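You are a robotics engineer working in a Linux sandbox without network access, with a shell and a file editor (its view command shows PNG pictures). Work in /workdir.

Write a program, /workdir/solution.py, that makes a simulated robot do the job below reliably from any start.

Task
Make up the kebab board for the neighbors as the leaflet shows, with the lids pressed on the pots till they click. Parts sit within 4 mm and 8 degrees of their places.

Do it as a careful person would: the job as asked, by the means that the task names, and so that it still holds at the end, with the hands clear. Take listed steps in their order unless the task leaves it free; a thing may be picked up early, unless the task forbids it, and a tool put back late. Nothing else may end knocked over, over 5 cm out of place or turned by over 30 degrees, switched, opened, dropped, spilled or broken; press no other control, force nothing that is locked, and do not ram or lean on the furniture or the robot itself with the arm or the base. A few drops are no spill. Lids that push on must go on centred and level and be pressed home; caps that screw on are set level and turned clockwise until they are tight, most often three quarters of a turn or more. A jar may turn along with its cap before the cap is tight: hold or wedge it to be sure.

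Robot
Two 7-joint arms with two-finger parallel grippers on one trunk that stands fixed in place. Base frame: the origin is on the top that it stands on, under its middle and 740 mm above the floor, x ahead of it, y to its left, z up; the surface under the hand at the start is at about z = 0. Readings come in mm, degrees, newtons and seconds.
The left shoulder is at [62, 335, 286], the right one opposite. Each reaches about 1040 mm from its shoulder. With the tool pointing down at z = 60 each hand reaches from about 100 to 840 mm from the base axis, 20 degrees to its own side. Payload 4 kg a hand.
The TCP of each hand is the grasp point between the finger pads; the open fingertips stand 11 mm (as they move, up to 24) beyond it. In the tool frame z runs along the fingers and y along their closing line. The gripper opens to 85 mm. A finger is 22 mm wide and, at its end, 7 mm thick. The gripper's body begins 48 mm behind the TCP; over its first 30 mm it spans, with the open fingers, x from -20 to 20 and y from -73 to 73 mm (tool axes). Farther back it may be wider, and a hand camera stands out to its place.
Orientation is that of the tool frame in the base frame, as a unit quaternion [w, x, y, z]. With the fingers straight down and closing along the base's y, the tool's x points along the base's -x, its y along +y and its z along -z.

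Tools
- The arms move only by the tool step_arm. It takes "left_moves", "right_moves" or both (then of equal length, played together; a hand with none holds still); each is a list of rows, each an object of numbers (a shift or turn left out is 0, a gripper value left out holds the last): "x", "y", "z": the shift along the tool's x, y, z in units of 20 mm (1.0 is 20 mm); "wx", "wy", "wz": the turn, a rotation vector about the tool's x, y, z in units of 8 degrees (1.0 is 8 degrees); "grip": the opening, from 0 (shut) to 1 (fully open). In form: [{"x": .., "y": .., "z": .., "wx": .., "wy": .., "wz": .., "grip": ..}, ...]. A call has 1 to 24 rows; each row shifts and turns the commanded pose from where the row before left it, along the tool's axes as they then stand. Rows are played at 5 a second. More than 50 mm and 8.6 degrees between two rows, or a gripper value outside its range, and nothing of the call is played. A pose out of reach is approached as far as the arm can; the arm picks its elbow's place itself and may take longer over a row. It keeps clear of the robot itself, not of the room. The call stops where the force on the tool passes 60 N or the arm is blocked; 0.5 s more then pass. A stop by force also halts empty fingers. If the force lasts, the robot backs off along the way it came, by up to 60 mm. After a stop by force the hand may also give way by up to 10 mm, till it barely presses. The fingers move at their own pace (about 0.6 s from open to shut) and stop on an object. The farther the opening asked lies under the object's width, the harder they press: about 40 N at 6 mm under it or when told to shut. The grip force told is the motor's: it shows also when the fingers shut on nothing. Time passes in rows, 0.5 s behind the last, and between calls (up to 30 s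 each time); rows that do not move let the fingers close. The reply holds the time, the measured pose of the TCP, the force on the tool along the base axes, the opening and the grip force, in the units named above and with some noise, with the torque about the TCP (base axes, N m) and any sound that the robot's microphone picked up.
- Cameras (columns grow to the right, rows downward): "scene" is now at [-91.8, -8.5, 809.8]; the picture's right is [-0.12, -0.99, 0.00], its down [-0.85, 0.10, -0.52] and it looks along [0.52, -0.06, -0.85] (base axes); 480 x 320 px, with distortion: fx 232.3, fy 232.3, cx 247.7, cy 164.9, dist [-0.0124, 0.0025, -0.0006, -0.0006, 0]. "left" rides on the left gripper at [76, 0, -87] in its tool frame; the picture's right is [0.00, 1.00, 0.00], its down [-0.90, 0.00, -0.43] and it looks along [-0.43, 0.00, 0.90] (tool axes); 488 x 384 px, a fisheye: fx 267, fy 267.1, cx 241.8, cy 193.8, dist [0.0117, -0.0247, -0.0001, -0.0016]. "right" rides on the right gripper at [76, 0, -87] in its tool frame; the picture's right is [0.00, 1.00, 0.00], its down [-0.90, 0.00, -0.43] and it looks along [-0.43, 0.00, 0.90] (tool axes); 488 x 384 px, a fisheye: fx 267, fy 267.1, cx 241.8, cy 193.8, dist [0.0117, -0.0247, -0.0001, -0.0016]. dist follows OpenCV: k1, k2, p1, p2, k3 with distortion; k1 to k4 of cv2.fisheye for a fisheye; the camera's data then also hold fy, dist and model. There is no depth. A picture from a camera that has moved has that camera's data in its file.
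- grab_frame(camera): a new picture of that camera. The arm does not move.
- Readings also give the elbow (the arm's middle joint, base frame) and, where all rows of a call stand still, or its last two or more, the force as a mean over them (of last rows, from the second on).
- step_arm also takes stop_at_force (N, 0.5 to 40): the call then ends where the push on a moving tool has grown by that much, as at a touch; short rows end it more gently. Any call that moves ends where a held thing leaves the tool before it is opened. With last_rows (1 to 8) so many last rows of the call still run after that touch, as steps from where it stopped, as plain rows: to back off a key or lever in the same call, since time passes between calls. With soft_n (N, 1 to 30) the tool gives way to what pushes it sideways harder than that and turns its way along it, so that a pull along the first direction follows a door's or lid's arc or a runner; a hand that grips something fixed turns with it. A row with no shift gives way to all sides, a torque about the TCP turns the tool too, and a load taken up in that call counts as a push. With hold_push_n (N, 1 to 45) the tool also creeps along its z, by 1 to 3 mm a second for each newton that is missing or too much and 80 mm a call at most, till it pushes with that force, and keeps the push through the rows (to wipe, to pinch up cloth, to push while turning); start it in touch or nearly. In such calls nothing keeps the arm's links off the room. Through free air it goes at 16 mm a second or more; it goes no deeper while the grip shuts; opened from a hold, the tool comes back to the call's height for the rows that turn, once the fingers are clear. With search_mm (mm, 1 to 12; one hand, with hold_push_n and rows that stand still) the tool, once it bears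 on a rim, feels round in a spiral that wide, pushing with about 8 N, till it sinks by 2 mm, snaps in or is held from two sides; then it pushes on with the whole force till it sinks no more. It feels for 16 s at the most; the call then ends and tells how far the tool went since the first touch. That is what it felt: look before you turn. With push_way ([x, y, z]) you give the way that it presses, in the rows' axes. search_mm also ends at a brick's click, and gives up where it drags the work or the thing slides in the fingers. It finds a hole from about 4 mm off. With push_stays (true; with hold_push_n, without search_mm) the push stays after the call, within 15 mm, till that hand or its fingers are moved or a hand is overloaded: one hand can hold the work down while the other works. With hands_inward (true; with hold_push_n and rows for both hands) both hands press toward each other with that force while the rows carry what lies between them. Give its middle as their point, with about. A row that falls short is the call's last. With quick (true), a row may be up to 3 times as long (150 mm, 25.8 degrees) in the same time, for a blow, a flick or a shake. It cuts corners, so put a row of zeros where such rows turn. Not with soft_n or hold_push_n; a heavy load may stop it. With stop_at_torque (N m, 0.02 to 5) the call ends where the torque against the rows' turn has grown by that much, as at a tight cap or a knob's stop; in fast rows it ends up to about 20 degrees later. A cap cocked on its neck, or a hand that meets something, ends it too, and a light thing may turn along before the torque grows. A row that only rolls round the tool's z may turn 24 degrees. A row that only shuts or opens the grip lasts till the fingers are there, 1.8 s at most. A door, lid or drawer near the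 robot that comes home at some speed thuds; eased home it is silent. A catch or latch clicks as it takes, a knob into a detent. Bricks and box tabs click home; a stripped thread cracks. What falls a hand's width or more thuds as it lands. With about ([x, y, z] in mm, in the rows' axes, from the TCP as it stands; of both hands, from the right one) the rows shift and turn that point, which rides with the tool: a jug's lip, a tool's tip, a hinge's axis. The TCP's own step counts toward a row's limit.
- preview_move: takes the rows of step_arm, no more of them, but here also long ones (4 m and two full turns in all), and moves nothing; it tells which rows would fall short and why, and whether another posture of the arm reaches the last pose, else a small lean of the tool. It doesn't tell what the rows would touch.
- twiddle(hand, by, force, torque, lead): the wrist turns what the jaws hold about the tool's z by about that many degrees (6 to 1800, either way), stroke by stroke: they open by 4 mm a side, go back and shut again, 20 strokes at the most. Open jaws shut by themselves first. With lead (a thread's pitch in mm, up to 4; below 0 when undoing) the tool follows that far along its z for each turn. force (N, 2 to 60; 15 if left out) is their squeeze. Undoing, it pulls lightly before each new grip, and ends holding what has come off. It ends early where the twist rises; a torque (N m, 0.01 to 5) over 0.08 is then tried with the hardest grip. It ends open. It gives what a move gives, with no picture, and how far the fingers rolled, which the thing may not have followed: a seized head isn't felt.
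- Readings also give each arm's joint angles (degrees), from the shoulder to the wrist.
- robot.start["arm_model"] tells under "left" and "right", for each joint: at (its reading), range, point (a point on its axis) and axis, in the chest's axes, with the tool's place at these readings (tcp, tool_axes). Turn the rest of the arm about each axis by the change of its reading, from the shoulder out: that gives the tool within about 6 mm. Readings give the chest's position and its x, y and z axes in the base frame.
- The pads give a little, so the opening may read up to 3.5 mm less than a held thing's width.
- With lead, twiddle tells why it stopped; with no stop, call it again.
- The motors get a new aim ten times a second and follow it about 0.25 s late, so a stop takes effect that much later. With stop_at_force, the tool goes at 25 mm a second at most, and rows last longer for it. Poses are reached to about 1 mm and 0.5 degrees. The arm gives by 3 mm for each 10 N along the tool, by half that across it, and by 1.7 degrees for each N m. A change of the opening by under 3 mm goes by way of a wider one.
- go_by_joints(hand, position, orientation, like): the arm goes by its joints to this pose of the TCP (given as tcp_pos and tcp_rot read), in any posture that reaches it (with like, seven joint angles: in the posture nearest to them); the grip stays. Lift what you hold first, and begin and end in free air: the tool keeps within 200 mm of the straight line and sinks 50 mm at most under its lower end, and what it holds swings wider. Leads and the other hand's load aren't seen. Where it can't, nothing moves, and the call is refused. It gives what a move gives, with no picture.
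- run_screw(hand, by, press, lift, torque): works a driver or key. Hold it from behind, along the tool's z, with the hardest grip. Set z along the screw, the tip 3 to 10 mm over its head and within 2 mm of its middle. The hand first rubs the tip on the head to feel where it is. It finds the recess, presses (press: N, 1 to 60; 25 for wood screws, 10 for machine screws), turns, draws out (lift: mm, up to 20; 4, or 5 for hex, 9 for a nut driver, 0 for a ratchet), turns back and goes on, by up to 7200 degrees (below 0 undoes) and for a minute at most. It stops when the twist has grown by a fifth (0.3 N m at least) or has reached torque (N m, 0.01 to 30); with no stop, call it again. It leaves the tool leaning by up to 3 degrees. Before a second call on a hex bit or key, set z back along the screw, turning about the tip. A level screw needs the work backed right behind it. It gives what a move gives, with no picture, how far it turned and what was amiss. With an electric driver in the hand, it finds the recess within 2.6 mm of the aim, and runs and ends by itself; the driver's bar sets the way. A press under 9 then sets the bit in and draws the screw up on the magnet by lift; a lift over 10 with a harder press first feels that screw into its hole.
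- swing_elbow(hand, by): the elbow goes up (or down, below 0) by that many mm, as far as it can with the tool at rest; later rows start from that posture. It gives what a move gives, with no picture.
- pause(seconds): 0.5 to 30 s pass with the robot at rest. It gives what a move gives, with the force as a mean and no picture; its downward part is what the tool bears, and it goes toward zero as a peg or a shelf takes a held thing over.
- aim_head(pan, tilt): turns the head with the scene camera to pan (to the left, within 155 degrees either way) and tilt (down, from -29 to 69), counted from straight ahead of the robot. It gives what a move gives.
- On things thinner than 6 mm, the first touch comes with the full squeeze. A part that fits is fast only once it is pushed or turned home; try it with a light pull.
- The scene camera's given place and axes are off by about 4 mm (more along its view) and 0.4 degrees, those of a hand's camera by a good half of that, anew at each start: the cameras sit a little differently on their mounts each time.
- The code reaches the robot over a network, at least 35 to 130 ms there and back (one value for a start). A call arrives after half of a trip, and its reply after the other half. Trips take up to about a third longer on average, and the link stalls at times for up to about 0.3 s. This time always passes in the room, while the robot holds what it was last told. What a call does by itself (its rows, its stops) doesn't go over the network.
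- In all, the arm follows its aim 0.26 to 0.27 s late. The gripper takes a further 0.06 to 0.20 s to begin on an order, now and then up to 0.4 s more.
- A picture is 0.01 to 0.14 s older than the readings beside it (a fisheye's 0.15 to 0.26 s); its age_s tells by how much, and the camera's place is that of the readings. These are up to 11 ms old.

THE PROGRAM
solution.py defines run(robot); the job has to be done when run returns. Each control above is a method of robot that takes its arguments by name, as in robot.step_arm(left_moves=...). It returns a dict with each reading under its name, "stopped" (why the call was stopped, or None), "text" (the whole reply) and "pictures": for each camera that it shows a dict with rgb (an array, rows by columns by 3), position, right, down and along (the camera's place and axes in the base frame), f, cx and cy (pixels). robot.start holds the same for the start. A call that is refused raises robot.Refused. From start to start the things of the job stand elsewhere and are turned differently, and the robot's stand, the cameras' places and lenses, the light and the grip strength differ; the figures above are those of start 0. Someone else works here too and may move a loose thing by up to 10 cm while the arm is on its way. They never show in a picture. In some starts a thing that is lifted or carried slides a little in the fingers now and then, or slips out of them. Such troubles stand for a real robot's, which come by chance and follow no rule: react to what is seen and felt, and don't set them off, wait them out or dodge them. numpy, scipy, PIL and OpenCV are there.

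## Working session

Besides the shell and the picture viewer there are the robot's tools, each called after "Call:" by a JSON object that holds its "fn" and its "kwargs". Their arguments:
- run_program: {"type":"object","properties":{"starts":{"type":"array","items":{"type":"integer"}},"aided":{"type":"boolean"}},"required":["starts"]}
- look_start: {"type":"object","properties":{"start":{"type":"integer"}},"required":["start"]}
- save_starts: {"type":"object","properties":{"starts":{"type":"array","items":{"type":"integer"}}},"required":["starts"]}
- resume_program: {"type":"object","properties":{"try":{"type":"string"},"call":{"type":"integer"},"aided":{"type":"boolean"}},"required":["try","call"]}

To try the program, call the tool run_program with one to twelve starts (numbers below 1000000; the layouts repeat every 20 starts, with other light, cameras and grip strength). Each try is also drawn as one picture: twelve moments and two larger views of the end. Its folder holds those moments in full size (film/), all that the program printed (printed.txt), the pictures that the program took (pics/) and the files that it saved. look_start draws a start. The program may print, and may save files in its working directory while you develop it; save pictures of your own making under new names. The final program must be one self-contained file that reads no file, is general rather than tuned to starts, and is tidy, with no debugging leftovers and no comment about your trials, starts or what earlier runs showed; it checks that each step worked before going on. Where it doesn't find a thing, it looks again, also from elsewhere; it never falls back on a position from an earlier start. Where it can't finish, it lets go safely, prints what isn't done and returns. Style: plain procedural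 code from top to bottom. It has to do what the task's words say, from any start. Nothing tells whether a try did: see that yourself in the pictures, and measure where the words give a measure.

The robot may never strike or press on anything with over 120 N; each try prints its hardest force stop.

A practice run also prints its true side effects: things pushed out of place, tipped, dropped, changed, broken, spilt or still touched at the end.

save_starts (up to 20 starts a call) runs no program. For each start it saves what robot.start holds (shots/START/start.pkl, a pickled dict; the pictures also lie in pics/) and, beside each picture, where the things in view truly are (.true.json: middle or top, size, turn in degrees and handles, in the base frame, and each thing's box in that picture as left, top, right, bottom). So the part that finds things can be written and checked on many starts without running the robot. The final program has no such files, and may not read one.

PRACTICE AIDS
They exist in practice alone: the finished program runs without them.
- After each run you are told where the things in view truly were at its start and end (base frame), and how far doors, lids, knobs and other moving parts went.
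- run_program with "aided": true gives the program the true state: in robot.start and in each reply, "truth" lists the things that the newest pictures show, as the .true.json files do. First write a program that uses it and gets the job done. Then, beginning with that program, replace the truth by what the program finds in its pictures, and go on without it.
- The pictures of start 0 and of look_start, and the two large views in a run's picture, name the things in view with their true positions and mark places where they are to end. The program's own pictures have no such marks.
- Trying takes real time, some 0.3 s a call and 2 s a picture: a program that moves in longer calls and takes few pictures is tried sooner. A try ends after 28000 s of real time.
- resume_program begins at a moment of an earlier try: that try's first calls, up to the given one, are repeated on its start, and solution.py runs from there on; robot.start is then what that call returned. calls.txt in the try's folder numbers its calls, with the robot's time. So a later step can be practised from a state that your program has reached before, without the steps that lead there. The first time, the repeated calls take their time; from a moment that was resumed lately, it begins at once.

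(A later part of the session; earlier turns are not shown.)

```bash
cd /workdir; sed -n 420,1060p solution.py | cut -c1-125 | head -330
```

```text
        best = twists[np.argsort(-score)[:20]]
        spread = np.linalg.cholesky(inv(3 * shifts.T @ shifts / count / blur ** 2 + 4 * np.eye(size)))
        twists = np.r_[best, np.repeat(best, 30, 0) + random.normal(size=(600, size)) @ spread.T]
    return best[0]


def edges_near(strength, offsets, reach):
    """For each sample, how far off its best edge lies and what that is worth, from 0 to 1."""
    left, middle, right = strength[:, :-2], strength[:, 1:-1], strength[:, 2:]
    peaks = middle * ((middle > left) & (middle >= right))
    where = offsets[1:-1] + PIXEL_STEP / 2 * (left - right) / np.minimum(left - 2 * middle + right, -1e-6)
    worth = peaks / (peaks + WEAK_EDGE) * np.exp(-0.5 * (where / reach) ** 2)
    return where[np.arange(len(where)), worth.argmax(1)], worth.max(1)


def fit(kind, place, pics, sigma, pivot=None, floor=-99, blockers=(), mount_sigma=(0,) * 6):
    """Lays a thing's edges on the pictures' edges.

    sigma tells how far the pose may be off, along and about the pivot's axes. Gives the pose, the
    share of visible edge samples that found an edge, the share that is visible, and the camera's correction.
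    """
    pivot = place if pivot is None else pivot
    basis = np.diag([*sigma, *mount_sigma]).astype(float)
    basis = basis[basis.any(1)]

    def observe(twist, span=None):
        change = twist @ basis
        found, mount = pivot @ pose(change[:3], change[3:6]) @ inv(pivot) @ place, pose(change[6:9], change[9:])
        pixels, normals, shifts, shares = zip(*[edge_samples(kind, found, pic, pivot, mount, floor, list(blockers))
                                                for pic in pics])
        shifts = np.concatenate(shifts) @ basis.T
        if len(shifts) < 12:
            return None
        span = span or np.ceil(min(2.5 * norm(shifts, axis=1).max(), 60)) + 3
        offsets = np.arange(-span, span + 0.01, PIXEL_STEP)
        strength = np.concatenate([edge_strength(pic, spots, across, offsets)
                                   for pic, spots, across in zip(pics, pixels, normals) if len(spots)])
        return strength, offsets, shifts, (found, np.mean(shares), mount)

    def settle(twist):
        for reach in (2.5, 2, 1.5, 1.2):
            seen = observe(twist, 8)
            if not seen:
                return place, 0, 0, np.eye(4)
            strength, offsets, shifts, (found, share, mount) = seen
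            miss, worth = edges_near(strength, offsets, reach)
            step = np.zeros(len(twist))
            for _ in range(5):
                weighted = shifts.T * worth / (1 + ((miss - shifts @ step) / (0.4 * reach)) ** 2)
                step = np.linalg.solve(weighted @ shifts + np.eye(len(step)), weighted @ miss - twist)
            twist = twist + step
        return found, worth.mean(), share, mount

    twists = [np.zeros(len(basis))]
    first = observe(twists[0])
    if first:
        twists.append(best_twist(*first[:3]))
    return max(map(settle, twists), key=lambda result: result[1])


# ---------------------------------------------------------------- finding things in pictures

BOARD_COLOUR = np.log([1.34, 1.03, 0.725])


def ramp(values, low, high):
    return np.clip((values - low) / (high - low), 0, 1)


def colour_maps(pic):
    """How much each pixel has of each colour, from 0 to 1."""
    logs = np.log(pic['smooth'] + 4) - np.float32(STATE['balance'].get(pic['camera'], 0))
    soft = cv2.GaussianBlur(logs, (0, 0), 0.6 if pic['camera'] == 'scene' else 1.3)
    red, yellow = soft[..., 0] - soft[..., 1], soft[..., 1] - soft[..., 2]
    warmth, rust = red + yellow, red - 0.45 * yellow
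    light = cv2.GaussianBlur(logs.mean(2), (0, 0), 0.5)
    size = 15 if pic['camera'] == 'scene' else 61
    ground = cv2.blur(cv2.morphologyEx(light, cv2.MORPH_OPEN, np.ones((size, size))), (size, size))
    shine = light - np.minimum(ground, np.median(light))
    plain = ramp(np.abs(rust), 0.16, 0.1) * ramp(warmth, 0.42, 0.3)
    tint = warmth - np.median(warmth)
    return dict(
        warm=ramp(warmth, 0.2, 0.4), table=ramp(tint, -0.08, -0.18),
        paper=ramp(tint, -0.16, -0.06) * ramp(tint, 0.35, 0.2),
        walnut=ramp(rust, 0.14, 0.21) * ramp(rust, 0.55, 0.45) * ramp(shine, 0.9, 0.5),
        meat=ramp(rust, 0.1, 0.17) * ramp(rust, 0.45, 0.35),
        toast=ramp(rust, 0.08, 0.03) * ramp(yellow, 0.05, 0.22) * ramp(red, -0.04, 0.02),
        yellow=ramp(yellow, 0.45, 0.7) * ramp(rust, -0.02, -0.1), red=ramp(rust, 0.33, 0.48),
        green=ramp(yellow - red, 0.08, 0.22) * ramp(red, 0, -0.1), blue=ramp(warmth, -0.38, -0.52),
        pale=plain * ramp(warmth, -0.22, -0.1) * ramp(shine, -0.5, -0.1),
        white=plain * ramp(warmth, -0.3, -0.2) * ramp(shine, 0.2, 0.5))


def maps_of(pic):
    if 'maps' not in pic:
        pic['maps'] = colour_maps(pic)
    return pic['maps']


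def lookup(pic, image, points):
    """The image's values at points given in the camera's frame, and which of them it shows."""
    pixels = project(pic, points)
    columns, rows = np.moveaxis((pixels + 0.5).astype(int), -1, 0)
    return image[rows.clip(0, image.shape[0] - 1), columns.clip(0, image.shape[1] - 1)], in_frame(pic, pixels)


def shadow(pic, things):
    """The part of the picture that these things cover."""
    mask = np.zeros(pic['rgb'].shape[:2], np.uint8)
    for thing in things:
        spec = KINDS[thing['kind']]
        outline = np.r_[spec['edges'][:, 0] * (thing['kind'] != 'kebab'), spec['hulls'][0]]
        points = put(inv(pic['eye']) @ thing['pose'], outline)
        if points[:, 2].min() > 5:
            cv2.fillConvexPoly(mask, cv2.convexHull(project(pic, points).round().astype(np.int32)), 1)
    return cv2.dilate(mask, np.ones((3, 3)))


def paint_of(pic, kind, known):
    """The picture as layers: the kind's side colour, its top colour, and where no known thing is."""
    colours, free = KINDS[kind]['colours'], 1 - shadow(pic, known)
    return np.dstack([maps_of(pic)[colours[0]], maps_of(pic)[colours[-1]], free])


def likeness(pic, paint, kind, places, floor=-99):
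    """How well the colours inside and just outside its contour suit a thing at each pose, from 0 to 1."""
    spec, count = KINDS[kind], len(places)
    to_camera = (inv(pic['eye']) @ places).astype(np.float32)
    turns, shifts = to_camera[:, :3, :3], to_camera[:, :3, 3]
    eyes = -np.einsum('pji,pj->pi', turns, shifts)

    def facing(points, normals):
        above = places[:, 2, :3] @ points.T + places[:, 2, 3:] > floor
        return (eyes @ normals.T - (points * normals).sum(1)) * above

    def colours(pairs, points):
        turned = np.einsum('pij,pj->pi', turns[pairs], points.astype(np.float32))
        values, shown = lookup(pic, paint, turned + shifts[pairs])
        return values[:, :2], values[:, 2] * shown

    points, normals = spec['skin'].swapaxes(0, 1)
    weights = facing(points, normals) / norm(eyes, axis=1, keepdims=True)
    pairs, rows = np.nonzero(weights > 0.05)
    values, free = colours(pairs, points[rows])
    share = np.where(normals[rows, 2] > 0.9, values[:, 1], values[:, 0])
    weights = weights[pairs, rows]
    total = np.bincount(pairs, weights * (0.4 + 0.6 * free), count) + 1e-6
    inside = np.bincount(pairs, weights * share * free, count) / total

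    points, _, first, second = spec['contour'][::max(1, len(spec['contour']) // 250)].swapaxes(0, 1)
    pairs, rows = np.nonzero((facing(points, first) > 0) & (facing(points, second) > 0))
    sight, outward = points[rows] - eyes[pairs], (first - second)[rows]
    reach = 2 + 1.5 * norm(sight, axis=1, keepdims=True) / pic['f']
    values, free = colours(pairs, points[rows] + reach * unit(np.cross(np.cross(sight, outward), sight)))
    outside = np.bincount(pairs, values.max(1) * free, count) / (np.bincount(pairs, minlength=count) + 1e-6)
    return inside * (1 - 0.8 * outside)


def poses(positions, turns):
    result = np.tile(np.eye(4), (len(positions), 1, 1))
    result[:, :3, :3], result[:, :3, 3] = turns.as_matrix(), positions
    return result


def bottoms(kind, places):
    return (places[:, 2, :3] @ np.concatenate(KINDS[kind]['hulls']).T).min(1) + places[:, 2, 3]


def guesses(pic, paint, kind, fallen, centre, reach, random):
    """Random poses that put some point of the thing on its colour: as it waits, or in any attitude."""
    spec, eye, count = KINDS[kind], pic['eye'][:3, 3], 4000 if fallen else 1500
    spots = np.c_[centre[:2] + random.uniform(-reach, reach, (60000, 2)), np.full(60000, 20)]
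    spots = spots[(spots[:, 0] > -80) & (spots[:, 0] < STATE['wall'] + 20)]
    values, shown = lookup(pic, paint, put(inv(pic['eye']), spots))
    weights = values[:, 1 - fallen:2].max(1) ** 2 * values[:, 2] * shown
    if weights.sum() < 1:
        return np.zeros((0, 4, 4))
    spots = random.choice(spots, count, p=weights / weights.sum(dtype=float))
    turns = Rotation.from_rotvec(random.uniform(0, 2 * np.pi, (count, 1)) * (0, 0, 1))
    if fallen:
        turns = turns * Rotation.from_euler('xy', random.uniform(-1, 1, (count, 2)) ** (1, 3) * (np.pi, 0.5))
    places = poses(np.zeros((count, 3)), turns)
    heights = random.choice((0, 0, 8, 28), count) - bottoms(kind, places) if fallen else spec['height']
    anchors = turns.apply(random.choice(spec['skin'][:, 0], count))
    places[:, :3, 3] = eye + (spots - eye) * ((anchors[:, 2] + heights - eye[2]) / (20 - eye[2]))[:, None] - anchors
    return places


def candidates(pics, paints, kind, fallen, centre, reach, count):
    """The poses near the centre whose colours suit the pictures best, each with its likeness."""
    spec, random = KINDS[kind], np.random.default_rng(0)
    places = np.concatenate([guesses(pic, paint, kind, fallen, centre, reach, random)
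                             for pic, paint in zip(pics, paints)])
    size = norm(spec['hulls'][0], axis=1).max()
    floor = -99 if fallen else spec['stand'] - 1
    for spread, kept in ((8, 10), (6, 8), (5, 6), (4, 4), (3, 3), (2, 2), (1.5, 2), (0, 1)):
        scores = sum(likeness(pic, paint, kind, places, floor) for pic, paint in zip(pics, paints)) / len(pics)
        best = distinct(kind, places, scores, kept * count, 12 + spread / 2)
        places, scores = places[best], scores[best]
        if not spread or not len(places):
            return list(zip(scores, places))
        places = np.repeat(places, 30, 0)
        nudges = random.normal(size=(len(places), 7)) * spread * (np.arange(len(places)) % 30 / 20)[:, None]
        shifts = (nudges[:, :3] + nudges[:, 6:] * places[:, :3, 0] * (size > 50) * size / 25) * (1, 1, fallen)
        turns = Rotation.from_rotvec(nudges[:, 3:6] * (fallen, fallen, 1) / (min(size, 25), size, size))
        places = poses(places[:, :3, 3] + shifts, Rotation.from_matrix(places[:, :3, :3]) * turns)
        if fallen:
            lows = bottoms(kind, places)
            places[:, 2, 3] += lows.clip(0, 60) - lows


def distinct(kind, places, scores, count, gap):
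    """The indices of the best poses that differ from each other, the more so along a long thing."""
    spec = KINDS[kind]
    length = spec['hulls'][0][:, 0].max()
    ends = places[:, :3, 0] * length / 2 * (len(spec['spins']) < 3)
    tops = places[:, :3, 2] * 15 * (kind != 'kebab')
    scores, found = scores.copy(), []
    while len(found) < count and len(scores) and scores.max() > 0.15:
        best = scores.argmax()
        found.append(best)
        turned = np.minimum(norm(ends - ends[best], axis=1), norm(ends + ends[best], axis=1))
        turned += norm(tops - tops[best], axis=1)
        shifted = norm(put(inv(places[best]), places[:, :3, 3]) * (min(1, 20 / length), 1, 1), axis=1)
        scores[np.hypot(shifted, turned) < gap] = 0
    return np.array(found, int)


def upsets(kind):
    """The ways to turn a thing over in which it keeps nearly its outline."""
    if kind == 'pita':
        return [pose((0, 0, 10), (0, turn, 0)) @ pose((0, 0, -10)) for turn in (114, -114)]
    return [pose(turn=(180, 0, 0))] if kind in ('rest', 'lid') else []


def look_alikes(kind, fallen):
    """The changes of a thing's pose that its colours hardly show."""
    slides = {'rest': (-50, -30, -15, 15, 30, 50), 'kebab': (-24, -12, 12, 24), 'pita': (-12, 12)}
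    changes = [pose((x, 0, 0)) for x in slides.get(kind, ())]
    if fallen and kind != 'kebab':
        axes = np.eye(3)[:1 if kind == 'rest' else 2]
        tilts = [pose(turn=side * axis) for side in (20, -20, 10, -10) for axis in axes]
        changes += upsets(kind) + tilts + upsets(kind)
    return changes


def bluntness(pic, place):
    """Positive where the skewer's end on the pose's x side looks blunt, negative where it looks pointed."""
    xs, eye = np.arange(74, 110, 0.5), put(inv(place), pic['eye'][:3, 3])
    facing = place @ pose(turn=(np.degrees(np.arctan2(-eye[1], eye[2])), 0, 0))
    points = put(facing, grid(xs, np.arange(-6, 6.1, 0.5), [0]).reshape(len(xs), -1, 3))
    pixels = project(pic, put(inv(pic['eye']), points))
    if not in_frame(pic, pixels).all() or hidden(pic['eye'][:3, 3], points, pic['blockers']).any():
        return 0
    strip = sample(pic['smooth'], pixels) @ (np.eye(3) - 0.25)
    ground, middle = strip[:, (0, 1, 2, -3, -2, -1)].mean(1), strip[:20, 8:-8].mean(0)
    wood = middle[norm(middle - ground[:20].mean(0), axis=1).argmax()] - ground
    widths = ((strip[:, 4:-4].mean(1) - ground) * wood).sum(1) / ((wood ** 2).sum(1) + 50)
    shapes = [[np.interp(xs, (end - taper, end, end + 0.3), (1, 0.16, 0)) for end in np.arange(94, 106, 0.25)]
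              for taper in (0.5, 12.5)]
    shapes = ndimage.gaussian_filter1d(shapes, 1.4 * norm(eye - (100, 0, 0)) / pic['f'], mode='nearest')
    blunt, pointed = 1.004 - (unit(shapes) @ unit(widths)).max(1) ** 2
    return np.log(pointed / blunt)


def direction(pics, place):
    """Positive where a kebab points the way that its pose says, negative where it points the other way."""
    return sum(bluntness(pic, place) - bluntness(pic, place @ level((0, 0, 0), 180)) for pic in pics)


def judge(pics, paints, kind, start, fallen):
    """Fits a thing to the pictures from a first guess, and scores it by its edges and colours."""
    spec = KINDS[kind]
    swing = 230 / norm(spec['hulls'][0], axis=1).max()
    floor = -99 if fallen else spec['stand'] - 1
    if fallen:
        sigma = (3, 3, 3, 8, min(swing, 6), min(swing, 6))
    else:
        sigma = (3, 3, 1.5 * (kind == 'kebab'), 0, 0, swing * (len(spec['spins']) < 3))
    place, edges, seen, _ = fit(kind, start, pics, sigma, floor=floor)
    colours = np.mean([likeness(pic, paint, kind, place[None], floor)[0] for pic, paint in zip(pics, paints)])
    unlikely = 0.06 * max(-place[2, 2], 0) * (kind == 'rest')
    return dict(kind=kind, pose=place, step=None, fallen=fallen, edges=edges, colours=colours, seen=seen,
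                score=edges * (colours + 0.5) / 1.5 * min(1, 0.6 + 0.6 * seen) - unlikely)


def overlap(thing, other):
    """Tells whether a part would take up some of another thing's room."""
    points = put(inv(other['pose']) @ thing['pose'], KINDS[thing['kind']]['skin'][:, 0])
    share = (distance(points, planes_of(KINDS[other['kind']]['hulls'][0])) < 2).mean()
    return share > (0.25 if thing['kind'] == other['kind'] else 0.08) or apart(thing['pose'], other['pose']) < 22


def by_score(things):
    return sorted(things, key=lambda thing: -thing['score'])


def detect(pics, kind, known, centre, reach, fallen=False, hints=()):
    """The things of a kind that the pictures show near the centre, besides the known ones; the surest first."""
    paints, found = [paint_of(pic, kind, known) for pic in pics], []
    starts = [place for colours, place in candidates(pics, paints, kind, fallen, centre, reach, 7) if colours > 0.3]
    for thing in by_score(judge(pics, paints, kind, start, fallen) for start in [*hints, *starts]):
        if thing['score'] <= 0.25 or len(found) == (2 if fallen else 6):
            break
        if not any(overlap(thing, other) for other in found):
            for change in look_alikes(kind, fallen):
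                thing = by_score([thing, judge(pics, paints, kind, thing['pose'] @ change, fallen)])[0]
            if kind == 'kebab' and direction(pics, thing['pose']) < 0:
                thing['pose'] = thing['pose'] @ level((0, 0, 0), 180)
            found.append(thing)
    return by_score(found)


def convincing(thing, earlier):
    """Tells whether a find is sure. Clear edges are enough where such a thing was seen earlier."""
    spare = thing['edges'] - KINDS[thing['kind']]['least']
    known = any(other['kind'] == thing['kind'] and apart(other['pose'], thing['pose']) < 5 for other in earlier)
    if known and spare > 0.05:
        return True
    return spare > 0 and thing['colours'] > 0.35 and thing['seen'] > 0.5 and thing['score'] > 0.42


def large_likeness(pic, kind, places):
    """How well the colours on and around it suit the board or a leaflet at each pose, from 0 to 1."""
    spec, to_camera = KINDS[kind], (inv(pic['eye']) @ places).astype(np.float32)
    turns, shifts, image = to_camera[:, :3, :3].swapaxes(1, 2), to_camera[:, None, :3, 3], maps_of(pic)[spec['colour']]
    inside, around = (np.prod(lookup(pic, image, points @ turns + shifts), 0).mean(1)
                      for points in (spec['inside'], spec['around']))
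    return inside * (1 - around)
```

```bash
cd /workdir; cmp solution.py dev/final_1.py && echo same; cat > dev/ends022.txt <<'EOF'
60:334 -17 14 -89;258 74 39 -90;408 76 39 -89;334 0 56 1;334 50 56 1;332 100 56 1;333 150 56 1;263 -78 40 0;335 -169 47 91;334 -77 40 0;407 -169 47 -90;406 -76 40 0;264 -170 47 -89;263 -78 59 0;334 -77 59 0;406 -76 59 0
61:293 -230 14 -91;371 -139 39 -91;220 -136 39 89;295 -213 56 -1;296 -113 56 -1;296 -163 56 -1;298 -63 56 -1;219 -288 40 0;218 -381 47 -91;293 -291 40 0;289 -382 47 -91;364 -290 40 0;361 -384 47 -91;293 -291 59 0;219 -288 59 0;364 -290 59 0
62:307 180 14 -90;383 272 39 -90;233 272 39 -90;307 197 56 0;308 297 56 0;309 347 56 0;307 247 56 0;234 119 40 0;379 27 47 -90;307 118 40 0;306 27 47 -90;379 118 40 0;235 29 47 90;379 118 59 0;234 119 59 0;307 118 59 0
63:293 48 14 -90;368 139 39 -90;219 140 39 89;293 64 56 -1;293 114 56 -1;294 164 56 -1;295 214 56 -1;222 -11 40 0;219 -104 47 -90;293 -12 40 0;291 -105 47 -90;364 -12 40 0;365 -105 47 90;222 -11 59 0;364 -12 59 0;293 -12 59 0
64:313 -212 14 -88;385 -117 39 -88;234 -122 39 92;309 -95 56 2;311 -145 56 2;308 -45 56 2;313 -195 56 2;243 -274 40 0;389 -362 47 -88;315 -272 40 0;318 -364 47 -88;387 -269 40 0;246 -366 47 92;387 -269 59 0;315 -272 59 0;243 -274 59 0
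65:290 30 14 -87;360 126 39 -87;209 117 39 -87;286 96 56 3;289 47 56 3;280 196 56 3;284 146 56 3;222 -35 40 0;371 -118 47 -87;294 -31 40 0;299 -122 47 93;365 -25 40 0;228 -127 47 -86;222 -35 59 0;294 -31 59 0;365 -25 59 0
66:336 -18 14 94;416 -105 39 -86;268 -114 39 -86;346 -184 56 -176;340 -85 56 -176;337 -35 56 -176;344 -134 56 -176;403 47 40 0;400 138 47 -86;332 43 40 0;326 133 47 -86;262 37 40 0;255 130 47 94;262 37 59 0;332 43 59 0;403 47 59 0
67:292 -122 14 -85;209 -37 39 -85;359 -23 39 -85;278 45 56 5;282 -5 56 5;286 -55 56 5;291 -105 56 5;226 -187 40 0;234 -279 47 95;296 -181 40 0;305 -274 47 -84;371 -176 40 0;378 -268 47 -85;296 -181 59 0;226 -187 59 0;371 -176 59 0
68:316 97 14 -90;392 189 39 -90;242 190 39 90;316 115 56 0;316 165 56 0;317 215 56 0;318 265 56 0;244 39 40 0;388 -55 47 -90;315 38 40 0;317 -55 47 -90;388 38 40 0;244 -55 47 -90;388 38 59 0;244 39 59 0;315 38 59 0
69:345 -10 14 -87;416 85 39 -87;267 78 39 -87;340 106 56 3;344 57 56 3;337 156 56 3;344 7 56 3;276 -72 40 0;280 -166 47 -87;349 -72 40 0;352 -162 47 93;421 -68 40 0;425 -159 47 -87;349 -72 59 0;421 -68 59 0;276 -72 59 0
70:330 84 14 -89;404 177 39 -89;254 175 39 -89;329 151 56 1;330 101 56 1;330 201 56 1;329 251 56 1;259 23 40 0;405 -67 47 -89;332 24 40 0;334 -69 47 -89;403 24 40 0;261 -69 47 91;403 24 59 0;332 24 59 0;259 23 59 0
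71:283 -207 14 99;224 -310 39 -81;372 -286 39 -81;310 -372 56 -171;302 -323 56 -171;294 -274 56 -171;286 -224 56 -171;344 -136 40 0;330 -46 47 -81;273 -147 40 0;188 -68 47 99;203 -159 40 0;258 -57 47 99;203 -159 59 0;344 -136 59 0;273 -147 59 0
EOF
python3 dev/ends.py dev/ends022.txt
for d in runs/022_*; do echo $d $(awk '{print $4}' $d/calls.txt | sort | uniq -c | tr '\n' ' '); done
grep -v -E '^[0-9]+ [0-9.]+ s [a-z_]+$' runs/022_*/calls.txt | head -20; ls runs/022_start61/pics | head; ls runs/022_start61/pics | wc -l
```

```text
same
60 worst 2.0 mm (pita) range over yaw rounding 0.8-3.4 worst angle 1.0
61 worst 2.1 mm (kebab) range over yaw rounding 1.6-3.5 worst angle 0.0
62 worst 2.0 mm (kebab) range over yaw rounding 2.0-3.5 worst angle 0.0
63 worst 2.2 mm (kebab) range over yaw rounding 1.5-3.6 worst angle 1.0
64 worst 1.3 mm (pita) range over yaw rounding 1.1-2.8 worst angle 0.0
65 worst 2.3 mm (pita) range over yaw rounding 1.2-3.8 worst angle 1.0
66 worst 2.9 mm (pita) range over yaw rounding 1.6-4.4 worst angle 0.0
67 worst 2.1 mm (lid) range over yaw rounding 2.0-2.5 worst angle 1.0
68 worst 2.2 mm (kebab) range over yaw rounding 1.8-3.6 worst angle 0.0
69 worst 2.5 mm (kebab) range over yaw rounding 2.3-3.1 worst angle 0.0
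70 worst 2.0 mm (kebab) range over yaw rounding 1.8-3.4 worst angle 0.0
71 worst 1.2 mm (pita) range over yaw rounding 0.9-2.6 worst angle 0.0
runs/022_start60 1 aim_head 76 go_by_joints 102 grab_frame 102 pause 238 step_arm
runs/022_start61 1 aim_head 77 go_by_joints 108 grab_frame 109 pause 248 step_arm
runs/022_start62 1 aim_head 80 go_by_joints 107 grab_frame 107 pause 242 step_arm
runs/022_start63 1 aim_head 71 go_by_joints 100 grab_frame 100 pause 238 step_arm
runs/022_start64 1 aim_head 68 go_by_joints 106 grab_frame 106 pause 242 step_arm
runs/022_start65 1 aim_head 82 go_by_joints 109 grab_frame 109 pause 248 step_arm
runs/022_start66 1 aim_head 79 go_by_joints 101 grab_frame 101 pause 238 step_arm
runs/022_start67 1 aim_head 69 go_by_joints 102 grab_frame 102 pause 238 step_arm
runs/022_start68 1 aim_head 78 go_by_joints 101 grab_frame 101 pause 238 step_arm
runs/022_start69 1 aim_head 76 go_by_joints 102 grab_frame 102 pause 238 step_arm
runs/022_start70 1 aim_head 77 go_by_joints 107 grab_frame 107 pause 242 step_arm
runs/022_start71 1 aim_head 88 go_by_joints 102 grab_frame 102 pause 238 step_arm
000_left.json
000_left.png
000_right.json
000_right.png
000_scene.json
000_scene.png
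010_scene.json
010_scene.png
014_right.json
014_right.png
222
```

```bash
cd /workdir; sed -n 750,1210p solution.py
```

```text
def large_candidates(pic, kind, spots, yaws, count):
    """The poses of the board or a leaflet, at these spots and turns, whose colours suit the picture best."""
    scores = np.array([large_likeness(pic, kind, poses(spots, Rotation.from_euler('z', yaw, degrees=True)))
                       for yaw in yaws])
    best, found = scores.max(0), []
    for _ in range(count):
        found.append(level(spots[best.argmax()], yaws[scores[:, best.argmax()].argmax()]))
        best[norm(spots - found[-1][:3, 3], axis=1) < 200] = 0
    return found


def find_board(pic):
    """The board's pose and the share of its edges that were found."""
    place, = large_candidates(pic, 'board', grid(range(150, 650, 12), range(-500, 501, 12), [0]), range(0, 180, 4), 1)
    fits = [fit('board', place @ level((0, 0, 0), yaw), [pic], (7, 7, 0, 0, 0, 2))[:2] for yaw in (0, 180)]
    return max(fits, key=lambda result: result[1])


def find_leaflets(pic):
    """The poses of the leaflets that stand on the table; one is likely behind the board."""
    spots = grid(range(350, STATE['wall'] - 150, 8), range(-1000, 1001, 12), [0])
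    scored, found = [], []
    for start in large_candidates(pic, 'leaflet', spots, range(-20, 21, 4), 5):
        place, edges, _, _ = fit('leaflet', start, [pic], (10, 10, 0, 0, 0, 3))
        behind_board = abs(place[1, 3] - STATE['board'][1, 3]) < 100
        scored.append((edges + 0.2 * large_likeness(pic, 'leaflet', place[None])[0] + 0.15 * behind_board, place))
    for score, place in sorted(scored, key=lambda option: -option[0]):
        if score > 0.7 and all(apart(place, other) > 410 for other in found):
            found.append(place)
    return found


def find_wall(pic):
    """How far ahead the table's top ends."""
    xs = np.arange(500, 1000, 4)
    points = grid(xs, range(-900, 901, 10), [0]).reshape(len(xs), -1, 3)
    table = np.prod(lookup(pic, maps_of(pic)['table'], put(inv(pic['eye']), points)), 0).mean(1)
    return xs[np.argmax(np.maximum(table[:-4] - 3 * table[4:], 0) * (xs[:-4] > 560)) + 2]


def balance_colours(pic):
    """Sets the camera's colour balance by the board's wood."""
    points = put(STATE['board'], grid(range(-180, 20, 10), range(-60, 61, 10), [28]))
    colours, shown = lookup(pic, pic['smooth'], put(inv(pic['eye']), points))
    shown &= ~hidden(pic['eye'][:3, 3], points, pic['blockers'])
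    STATE['balance'][pic['camera']] = np.log(np.median(colours[shown], 0) + 4) - BOARD_COLOUR
    pic.pop('maps', None)


# ---------------------------------------------------------------- talking to the robot

STATE = {}     # the robot, its last reading, the board's pose and each camera's colour balance
ARMS = {}      # for each hand: its commanded pose, its camera's correction, its load and whether it is parked
THINGS = []    # the parts in the room: kind, pose, and the step that put them on the board
ROOM = []      # solids that stay where they are
MISSES = []    # the tool poses at which a grip came to nothing
HOPELESS = 250


def call(control, **arguments):
    reply = getattr(STATE['robot'], control)(**arguments)
    STATE['reading'] = reply
    STATE['clicked'] |= 'snap' in reply['text']
    return reply


def tool_of(hand):
    w, x, y, z = STATE['reading'][hand + '_tcp_rot']
    return pose(STATE['reading'][hand + '_tcp_pos'], Rotation.from_quat([x, y, z, w]).as_rotvec(degrees=True))


def gap_of(hand):
    return STATE['reading'][hand + '_finger_gap']


def holds(hand):
    load = ARMS[hand]['load']
    return load is not None and gap_of(hand) > 0.6 * load['width']


def look(camera):
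    """Takes a picture and adds the camera's pose and what blocks its view."""
    call('pause', seconds=0.5)
    pic = dict(STATE['robot'].grab_frame(camera=camera)['pictures'][camera], camera=camera, blockers=[])
    pic['smooth'] = pic['rgb'].astype(np.float32)
    if camera in HANDS:
        pic['eye'] = tool_of(camera) @ CAMERA_MOUNT @ ARMS[camera]['mount']
        pic['blockers'] = gripper_solids(tool_of(camera), gap_of(camera)) + STATE['leaflets']
        if not ARMS[OTHER[camera]]['parked']:
            pic['blockers'] += gripper_solids(tool_of(OTHER[camera]), gap_of(OTHER[camera]))
    else:
        axes = np.array([pic[key] for key in ('right', 'down', 'along', 'position')]).T
        pic['eye'] = np.r_[axes, [(0, 0, 0, 1)]] @ STATE['scene_mount']
    return pic


def set_gap(hand, gap):
    call('step_arm', **{hand + '_moves': [{'grip': gap / OPEN}]})


def play(hand, path, **options):
    """Leads the hand through a path of poses. Tells whether it got to the end without a stop."""
    arm = ARMS[hand]
    arm['parked'] = False
    for first in range(0, len(path), 24):
        rows, chunk = [], path[first:first + 24]
        for before, after in zip([arm['aim'], *chunk], chunk):
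            step = inv(before) @ after
            values = np.r_[step[:3, 3] / 20, turn_of(step) / 8].tolist()
            rows.append(dict(zip(('x', 'y', 'z', 'wx', 'wy', 'wz'), values)))
        stopped = call('step_arm', **{hand + '_moves': rows}, **options)['stopped']
        if stopped and "row's line" in stopped:
            way = unit(chunk[-1][:3, 3] - arm['aim'][:3, 3])
            arm['aim'] = pose(way * (way @ (tool_of(hand) - arm['aim'])[:3, 3])) @ arm['aim']
        else:
            arm['aim'] = tool_of(hand) if stopped or 'hold_push_n' in options else chunk[-1]
        if stopped:
            return False
    return True


def blend(a, b, share):
    result = a @ pose(turn=share * turn_of(inv(a) @ b))
    result[:3, 3] = a[:3, 3] + share * (b[:3, 3] - a[:3, 3])
    return result


def move(hand, goal, step=30, **options):
    """Moves in a straight line; step is the length of a row."""
    start = ARMS[hand]['aim']
    count = int(max(apart(start, goal) / step, norm(turn_of(inv(start) @ goal)) / 6)) + 1
    return play(hand, [blend(start, goal, (i + 1) / count) for i in range(count)], **options)


def shift(hand, way, step=30, **options):
    return move(hand, pose(way) @ ARMS[hand]['aim'], step, **options)


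def feel(hand, way, force, step=5):
    """Shifts the hand slowly and stops at a touch. Tells whether the way was free."""
    return shift(hand, way, step, stop_at_force=force)


def steer(hand, goal, share=1, **options):
    """Moves to a nearby goal and makes up for a share of what the hand is now off its commanded pose."""
    off = inv(tool_of(hand)) @ ARMS[hand]['aim']
    return move(hand, goal @ blend(np.eye(4), off, share), 12, **options)


def withdraw(hand, by):
    move(hand, behind(ARMS[hand]['aim'], by))


# ---------------------------------------------------------------- planning motions

def obstacles(but=None):
    solids = ROOM + STATE['leaflets'] + (solids_of('board', STATE['board']) if 'board' in STATE else [])
    for thing in THINGS:
        if thing is not but:
            solids = solids + solids_of(thing['kind'], thing['pose']) + stand_of(thing)
    return solids


def stand_of(thing):
    """The piece of the holder or rack that a waiting rest or pita stands in."""
    size = {'rest': (212, 30, 20), 'pita': (100, 50, 28)}.get(thing['kind'])
    if not size or thing['step'] is not None or thing['fallen']:
        return []
    return [planes_of(put(raised(thing['pose'], -thing['pose'][2, 3]), prism(rectangle(*size[:2]), 0, size[2])))]


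def arm_solids(hand):
    """The hand with its load, and the forearm."""
    tool, load = tool_of(hand), ARMS[hand]['load']
    forearm = planes_of(tube(put(tool, (0, 0, -WRIST)), STATE['reading'][hand + '_elbow'], 55))
    held = solids_of(load['kind'], tool @ load['in_hand']) if load else []
    return hand_solids(tool, gap_of(hand)) + [forearm] + held


def load_balls(hand):
    """What the hand holds, as balls in the tool frame."""
    load = ARMS[hand]['load']
    if not load:
        return np.zeros((0, 4))
    corners = np.concatenate(KINDS[load['kind']]['hulls'])
    low, high = corners.min(0), corners.max(0)
    points = grid(np.linspace(low[0], high[0], 7), (low[1], high[1]), (low[2], high[2]))
    return np.c_[put(load['in_hand'], points), np.full(len(points), 5)]


def clearances(tools, balls, solids):
    """For each tool pose, the balls' least distance from each solid."""
    planes = np.concatenate(solids).astype(np.float32)
    centres = (balls[:, :3] @ tools[..., :3, :3].swapaxes(-1, -2) + tools[..., None, :3, 3]).astype(np.float32)
    firsts = np.cumsum([0] + [len(solid) for solid in solids[:-1]])
    return (np.maximum.reduceat(centres @ planes[:, :3].T + planes[:, 3], firsts, -1) - balls[:, 3:]).min(-2)


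def strain(joints):
    """How near the joints are to their limits: 0 at ease, 100 at a limit."""
    low, easy_low, easy_high, high = JOINT_RANGES.T
    excess = np.maximum((easy_low - joints) / (easy_low - low), (joints - easy_high) / (high - easy_high))
    return 100 * (np.maximum(excess, 0) ** 3).sum(-1)


def posture(hand):
    return np.array(STATE['reading'][hand + '_joint angles'])


def crowding(tools, gap, solids, backs=(0,)):
    """For each tool pose, what the nearness of the solids costs there and farther back along the fingers."""
    tools, balls = np.array(tools)[:, None] @ [pose((0, 0, -back)) for back in backs], hand_balls(gap)
    fingers, body = (clearances(tools, balls[chosen], solids) for chosen in (balls[:, 3] < 10, balls[:, 3] > 10))
    return (np.maximum(4 - fingers, 0) ** 2 / 4 + np.maximum(15 - body, 0) ** 2 / 3
            + 30 * np.maximum(-np.minimum(fingers + 1, body), 0)).sum(-1).max(1)


def awkwardness(hand, tools, backs=(0,)):
    """For each tool pose and swivel, what the arm's posture costs there and farther back along the fingers."""
    tools = np.array(tools)[:, None] @ [pose((0, 0, -back)) for back in backs]
    joints = joints_of(hand, tools[:, :, None], SWIVELS)
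    return strain(joints).max(1) + (SWIVELS - 25) ** 2 / 400 + np.abs(joints[:, 0] - posture(hand)).max(-1) / 20


def trouble(hand, tools, gap, solids, backs=(0,)):
    return crowding(tools, gap, solids, backs) + awkwardness(hand, tools, backs).min(1)


def legs_trouble(hand, postures, balls, solids):
    """What going by the joints through these postures costs in nearness, tilt and strain; and the least room."""
    joints = np.linspace(postures[:-1], postures[1:], 14, axis=1)
    tools = tools_of(hand, joints)
    room = clearances(tools, balls, solids).min(-1)
    tilt = np.degrees(np.arccos(np.minimum(-tools[..., 2, 2], 1)))
    spots = tools[..., :3, 3]
    bulge = norm(spots - np.linspace(spots[:, 0], spots[:, -1], 14, axis=1), axis=-1)
    sag = spots[:, [0, -1], 2].min(1)[:, None] - spots[..., 2]
    excess = np.array([min(35, room[0, 0] - 4, room[-1, -1] - 4) - room, tilt - max(tilt[0, 0], tilt[-1, -1]) - 10,
                       bulge - 140, sag - 30, (strain(joints) - strain(joints[[0, -1], [0, -1]]).max() - 60) / 10])
    return (np.maximum(excess, 0) ** 2).sum(), room.min() - min(0, room[0, 0], room[-1, -1])


def route(hand, goal, swivel, seed):
    """The stops on a clear way to the goal, each as tool pose and joint angles."""
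    start, end = posture(hand), joints_of(hand, goal, swivel)
    balls, solids = np.r_[hand_balls(gap_of(hand)), load_balls(hand)], obstacles() + arm_solids(OTHER[hand])
    random, options = np.random.default_rng(seed), []
    for count in range(min(seed, 2), 4):
        shares = np.linspace(0, 1, count + 2)[1:-1, None]
        middles = tools_of(hand, start + shares * (end - start))
        for middle, along in zip(middles, unit((1 - shares) * tool_of(hand)[:3, 2] + shares * goal[:3, 2])):
            middle[:3, :3] = Rotation.align_vectors([along], [middle[:3, 2]])[0].as_matrix() @ middle[:3, :3]
        best, least = np.zeros((count, 4)), np.inf
        for attempt in range(1 + 70 * count):
            offsets = best + (attempt > 0) * random.normal(size=4) * (50, 50, 40, 12) * random.random((count, 1)) ** 2
            tools = middles.copy()
            tools[:, :3, 3] += offsets[:, :3]
            postures = np.array([start, *joints_of(hand, tools, swivel + offsets[:, 3]), end])
            cost, room = legs_trouble(hand, postures, balls, solids)
            if cost < least:
                best, least = offsets, cost
                options.append((cost + 20 * count, room, list(zip([*tools, goal], postures[1:]))))
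            if cost < 15:
                return options[-1][2]
    _, room, stops = min(options, key=lambda option: option[0])
    return stops if room > -2 else []


def fly(hand, goal, ahead=0):
    """Goes through free air, in a posture that also suits the next stretch ahead. Gives up where a load is lost."""
    for seed in range(5):
        swivel = SWIVELS[awkwardness(hand, [goal], (0, -ahead))[0].argmin()]
        for tool, joints in route(hand, goal, swivel, seed):
            if ARMS[hand]['load'] and not holds(hand):
                return
            x, y, z, w = Rotation.from_matrix(tool[:3, :3]).as_quat().tolist()
            try:
                stopped = call('go_by_joints', hand=hand, position=tool[:3, 3].tolist(), orientation=[w, x, y, z],
                               like=joints.tolist())['stopped']
            except STATE['robot'].Refused:
                break
            ARMS[hand].update(aim=tool_of(hand) if stopped else tool, parked=False)
            if stopped:
                call('pause', seconds=0.5)
                break
            if tool is goal:
                return
    raise RuntimeError('the %s hand found no clear way' % hand)


def travel(hand, goal, ahead=0):
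    """Flies to the goal with the other hand out of the way."""
    park(OTHER[hand])
    fly(hand, goal, ahead)


def easiest(hands, tools, gap=OPEN, solids=None, extra=0):
    """The hand and the pose, among the given ones, that are easiest to get to."""
    options = []
    for hand in hands:
        cost = trouble(hand, tools, gap, solids or obstacles()) + 40 * (1 - np.array(tools)[:, 2, 2] ** 2) + extra
        options.append((cost.min() + 25 * ARMS[hand]['parked'], hand, tools[cost.argmin()]))
    cost, hand, tool = min(options, key=lambda option: option[0])
    if cost > HOPELESS:
        raise RuntimeError('no hand can get there')
    return hand, tool


def park(hand):
    if not ARMS[hand]['parked']:
        fly(*easiest([hand], [tool_pose(SHOULDER[hand] * (1, 2, 1) + (220, 0, 50), yaw) for yaw in range(0, 360, 30)]))
        ARMS[hand]['parked'] = True


def view(target, height, hands=HANDS, yaws=range(0, 360, 30), leans=(-15, 0, 15, 30)):
    """Brings a hand camera over the target and takes a picture."""
    tools = [tool_pose(target, yaw, lean) @ pose((-30, 0, -height)) for yaw in yaws for lean in leans]
    hand, tool = easiest(hands, tools)
    travel(hand, tool)
    return look(hand)


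def begin(robot):
    """Starts with an empty room: the table's top and the robot's own trunk and shoulders."""
    STATE.clear()
    STATE.update(robot=robot, reading=robot.start, clicked=False, balance={}, wall=800, leaflets=[],
                 scene_mount=np.eye(4), random=np.random.default_rng(0))
    ARMS.update({hand: dict(aim=tool_of(hand), mount=np.eye(4), load=None, parked=False) for hand in HANDS})
    THINGS.clear()
    MISSES.clear()
    ROOM[:] = [np.array([(0, 0, 1.0, 0)]), planes_of(prism(circle(50, count=12), 0, 60)),
               planes_of(prism(rectangle(146, 52), 58, 118)), planes_of(prism(circle(30, count=8), 0, 900))]
    for x, y, _ in SHOULDER.values():
        ROOM.append(planes_of(prism(circle(52, x, y, 12), 0, 230)))
        ROOM.append(planes_of(prism(circle(85, x, y, 12), 225, 350)))


# ---------------------------------------------------------------- keeping track of the room

HOVER = 110
PARTS = list(dict.fromkeys(kind for kind, _ in STEPS))
SURVEY = [(540, 380), (330, 400), (170, 280), (170, -280), (200, -500), (350, -400), (540, -400), (200, 500)]


def waiting(kind):
    return [thing for thing in THINGS if thing['kind'] == kind and thing['step'] is None]


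def placed(step):
    return next((thing for thing in THINGS if thing['step'] == step), None)


def missing(kind):
    """How many things of a kind are still needed and not yet found."""
    return sum(other == kind for other, _ in STEPS) - sum(thing['kind'] == kind for thing in THINGS)


def forget(thing):
    THINGS[:] = [other for other in THINGS if other is not thing]


def covers(but=None):
    """What can hide a thing from a camera."""
    return [solid for thing in THINGS if thing is not but for solid in solids_of(thing['kind'], thing['pose'])]


def in_view(pic, thing):
    corners = put(thing['pose'], KINDS[thing['kind']]['hulls'][0])
    eye = pic['eye'][:3, 3]
    return (in_frame(pic, project(pic, put(inv(pic['eye']), corners))).all()
            and norm(thing['pose'][:2, 3] - eye[:2]) < 0.8 * eye[2]
            and hidden(eye, corners, pic['blockers'] + covers(thing)).mean() < 0.3)


def scan(pics, kinds):
    """Brings the list of the things of these kinds that wait in their usual attitude up to date with the pictures."""
    eye, board = pics[0]['eye'][:3, 3], dict(kind='board', pose=STATE['board'])
    old = [thing for thing in THINGS if thing['kind'] in kinds and thing['step'] is None and not thing['fallen']]
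    kept = [thing for thing in old if not all(in_view(pic, thing) for pic in pics)]
    for thing in old:
        forget(thing)
    found = []
    for kind in kinds:
        hints = [thing['pose'] for thing in old if thing['kind'] == kind]
        found += detect(pics, kind, THINGS + [board], eye, 1.1 * eye[2], hints=hints)
    found = [thing for thing in found if convincing(thing, old)]
    for thing in sorted(found + kept, key=lambda thing: 0.15 * any(thing is other for other in kept) - thing['score']):
        if missing(thing['kind']) > 0 and not any(overlap(thing, other) for other in THINGS + [board]):
            THINGS.append(thing)


def set_board(place):
    for thing in THINGS:
        if thing['step'] is not None:
            thing['pose'] = place @ inv(STATE['board']) @ thing['pose']
    STATE['board'] = place


def locate_board():
    """Finds the board with the scene camera, and gives the picture."""
    for hand in HANDS:
        park(hand)
    for tilt in (60, 66, 52):
        call('aim_head', pan=0, tilt=tilt)
        pic = look('scene')
        board, edges = find_board(pic)
        if edges > 0.6:
            set_board(board)
            return pic
    raise RuntimeError('the board was not found')


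def calibrate(hand):
    """Looks at the board from four sides to find its pose and how the camera sits on its mount."""
    middle, pics = put(STATE['board'], (0, 0, 28)), []
    x, y, _ = middle - SHOULDER[hand]
    for turn, height in ((60, 200), (150, 150), (215, 190), (300, 130))[::1 if hand == 'left' else -1]:
        pics.append(view(middle, height, [hand], [np.degrees(np.arctan2(y, x)) + turn], [0]))
    board = fit('board', STATE['board'], pics[:1], (8, 8, 0, 0, 0, 2))[0]
    board, edges, _, mount = fit('board', board, pics, (3, 3, 0, 0, 0, 1), mount_sigma=(2, 2, 2, 0.4, 0.4, 0.4))
    if edges < 0.6:
        raise RuntimeError('the board does not look as expected')
    STATE['board'], ARMS[hand]['mount'] = board, mount
    balance_colours(pics[1])


def note_leaflets(pic):
    STATE['wall'] = find_wall(pic)
    STATE['leaflets'] = [solid for place in find_leaflets(pic) for solid in solids_of('leaflet', place)]


def survey():
    """Finds the board, the wall and the leaflets, calibrates the cameras on the board, and looks for the parts."""
    pic = locate_board()
    balance_colours(pic)
    note_leaflets(pic)
    for hand in HANDS[::-1]:
        calibrate(hand)
    STATE['scene_mount'] = fit('board', STATE['board'], [pic], (0,) * 6, mount_sigma=(4, 4, 6, 0.5, 0.5, 0.4))[3]
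    note_leaflets(dict(pic, eye=pic['eye'] @ STATE['scene_mount']))
    wall, sill = np.array([(-1.0, 0, 0, STATE['wall'])]), prism(rectangle(110, 3000, STATE['wall']), 200, 240)
    ROOM.extend([wall, planes_of(sill)])
    for x, y in SURVEY:
        kinds = [kind for kind in PARTS if missing(kind) > 0]
        for pic in glance((x, y + STATE['board'][1, 3], 20), 220) if kinds else []:
            scan([pic], kinds)


def glance(target, height, **options):
    """A list with one picture of the target, or with none where no hand gets there."""
    try:
        return [view(target, height, **options)]
    except RuntimeError:
        return []


def all_round(spot):
    """Pictures of a spot from three sides, other ones each time."""
    STATE['side'] = (STATE.get('side', -50) + 50) % 120
    target, pics = (spot[0], spot[1], max(spot[2], 20)), []
```

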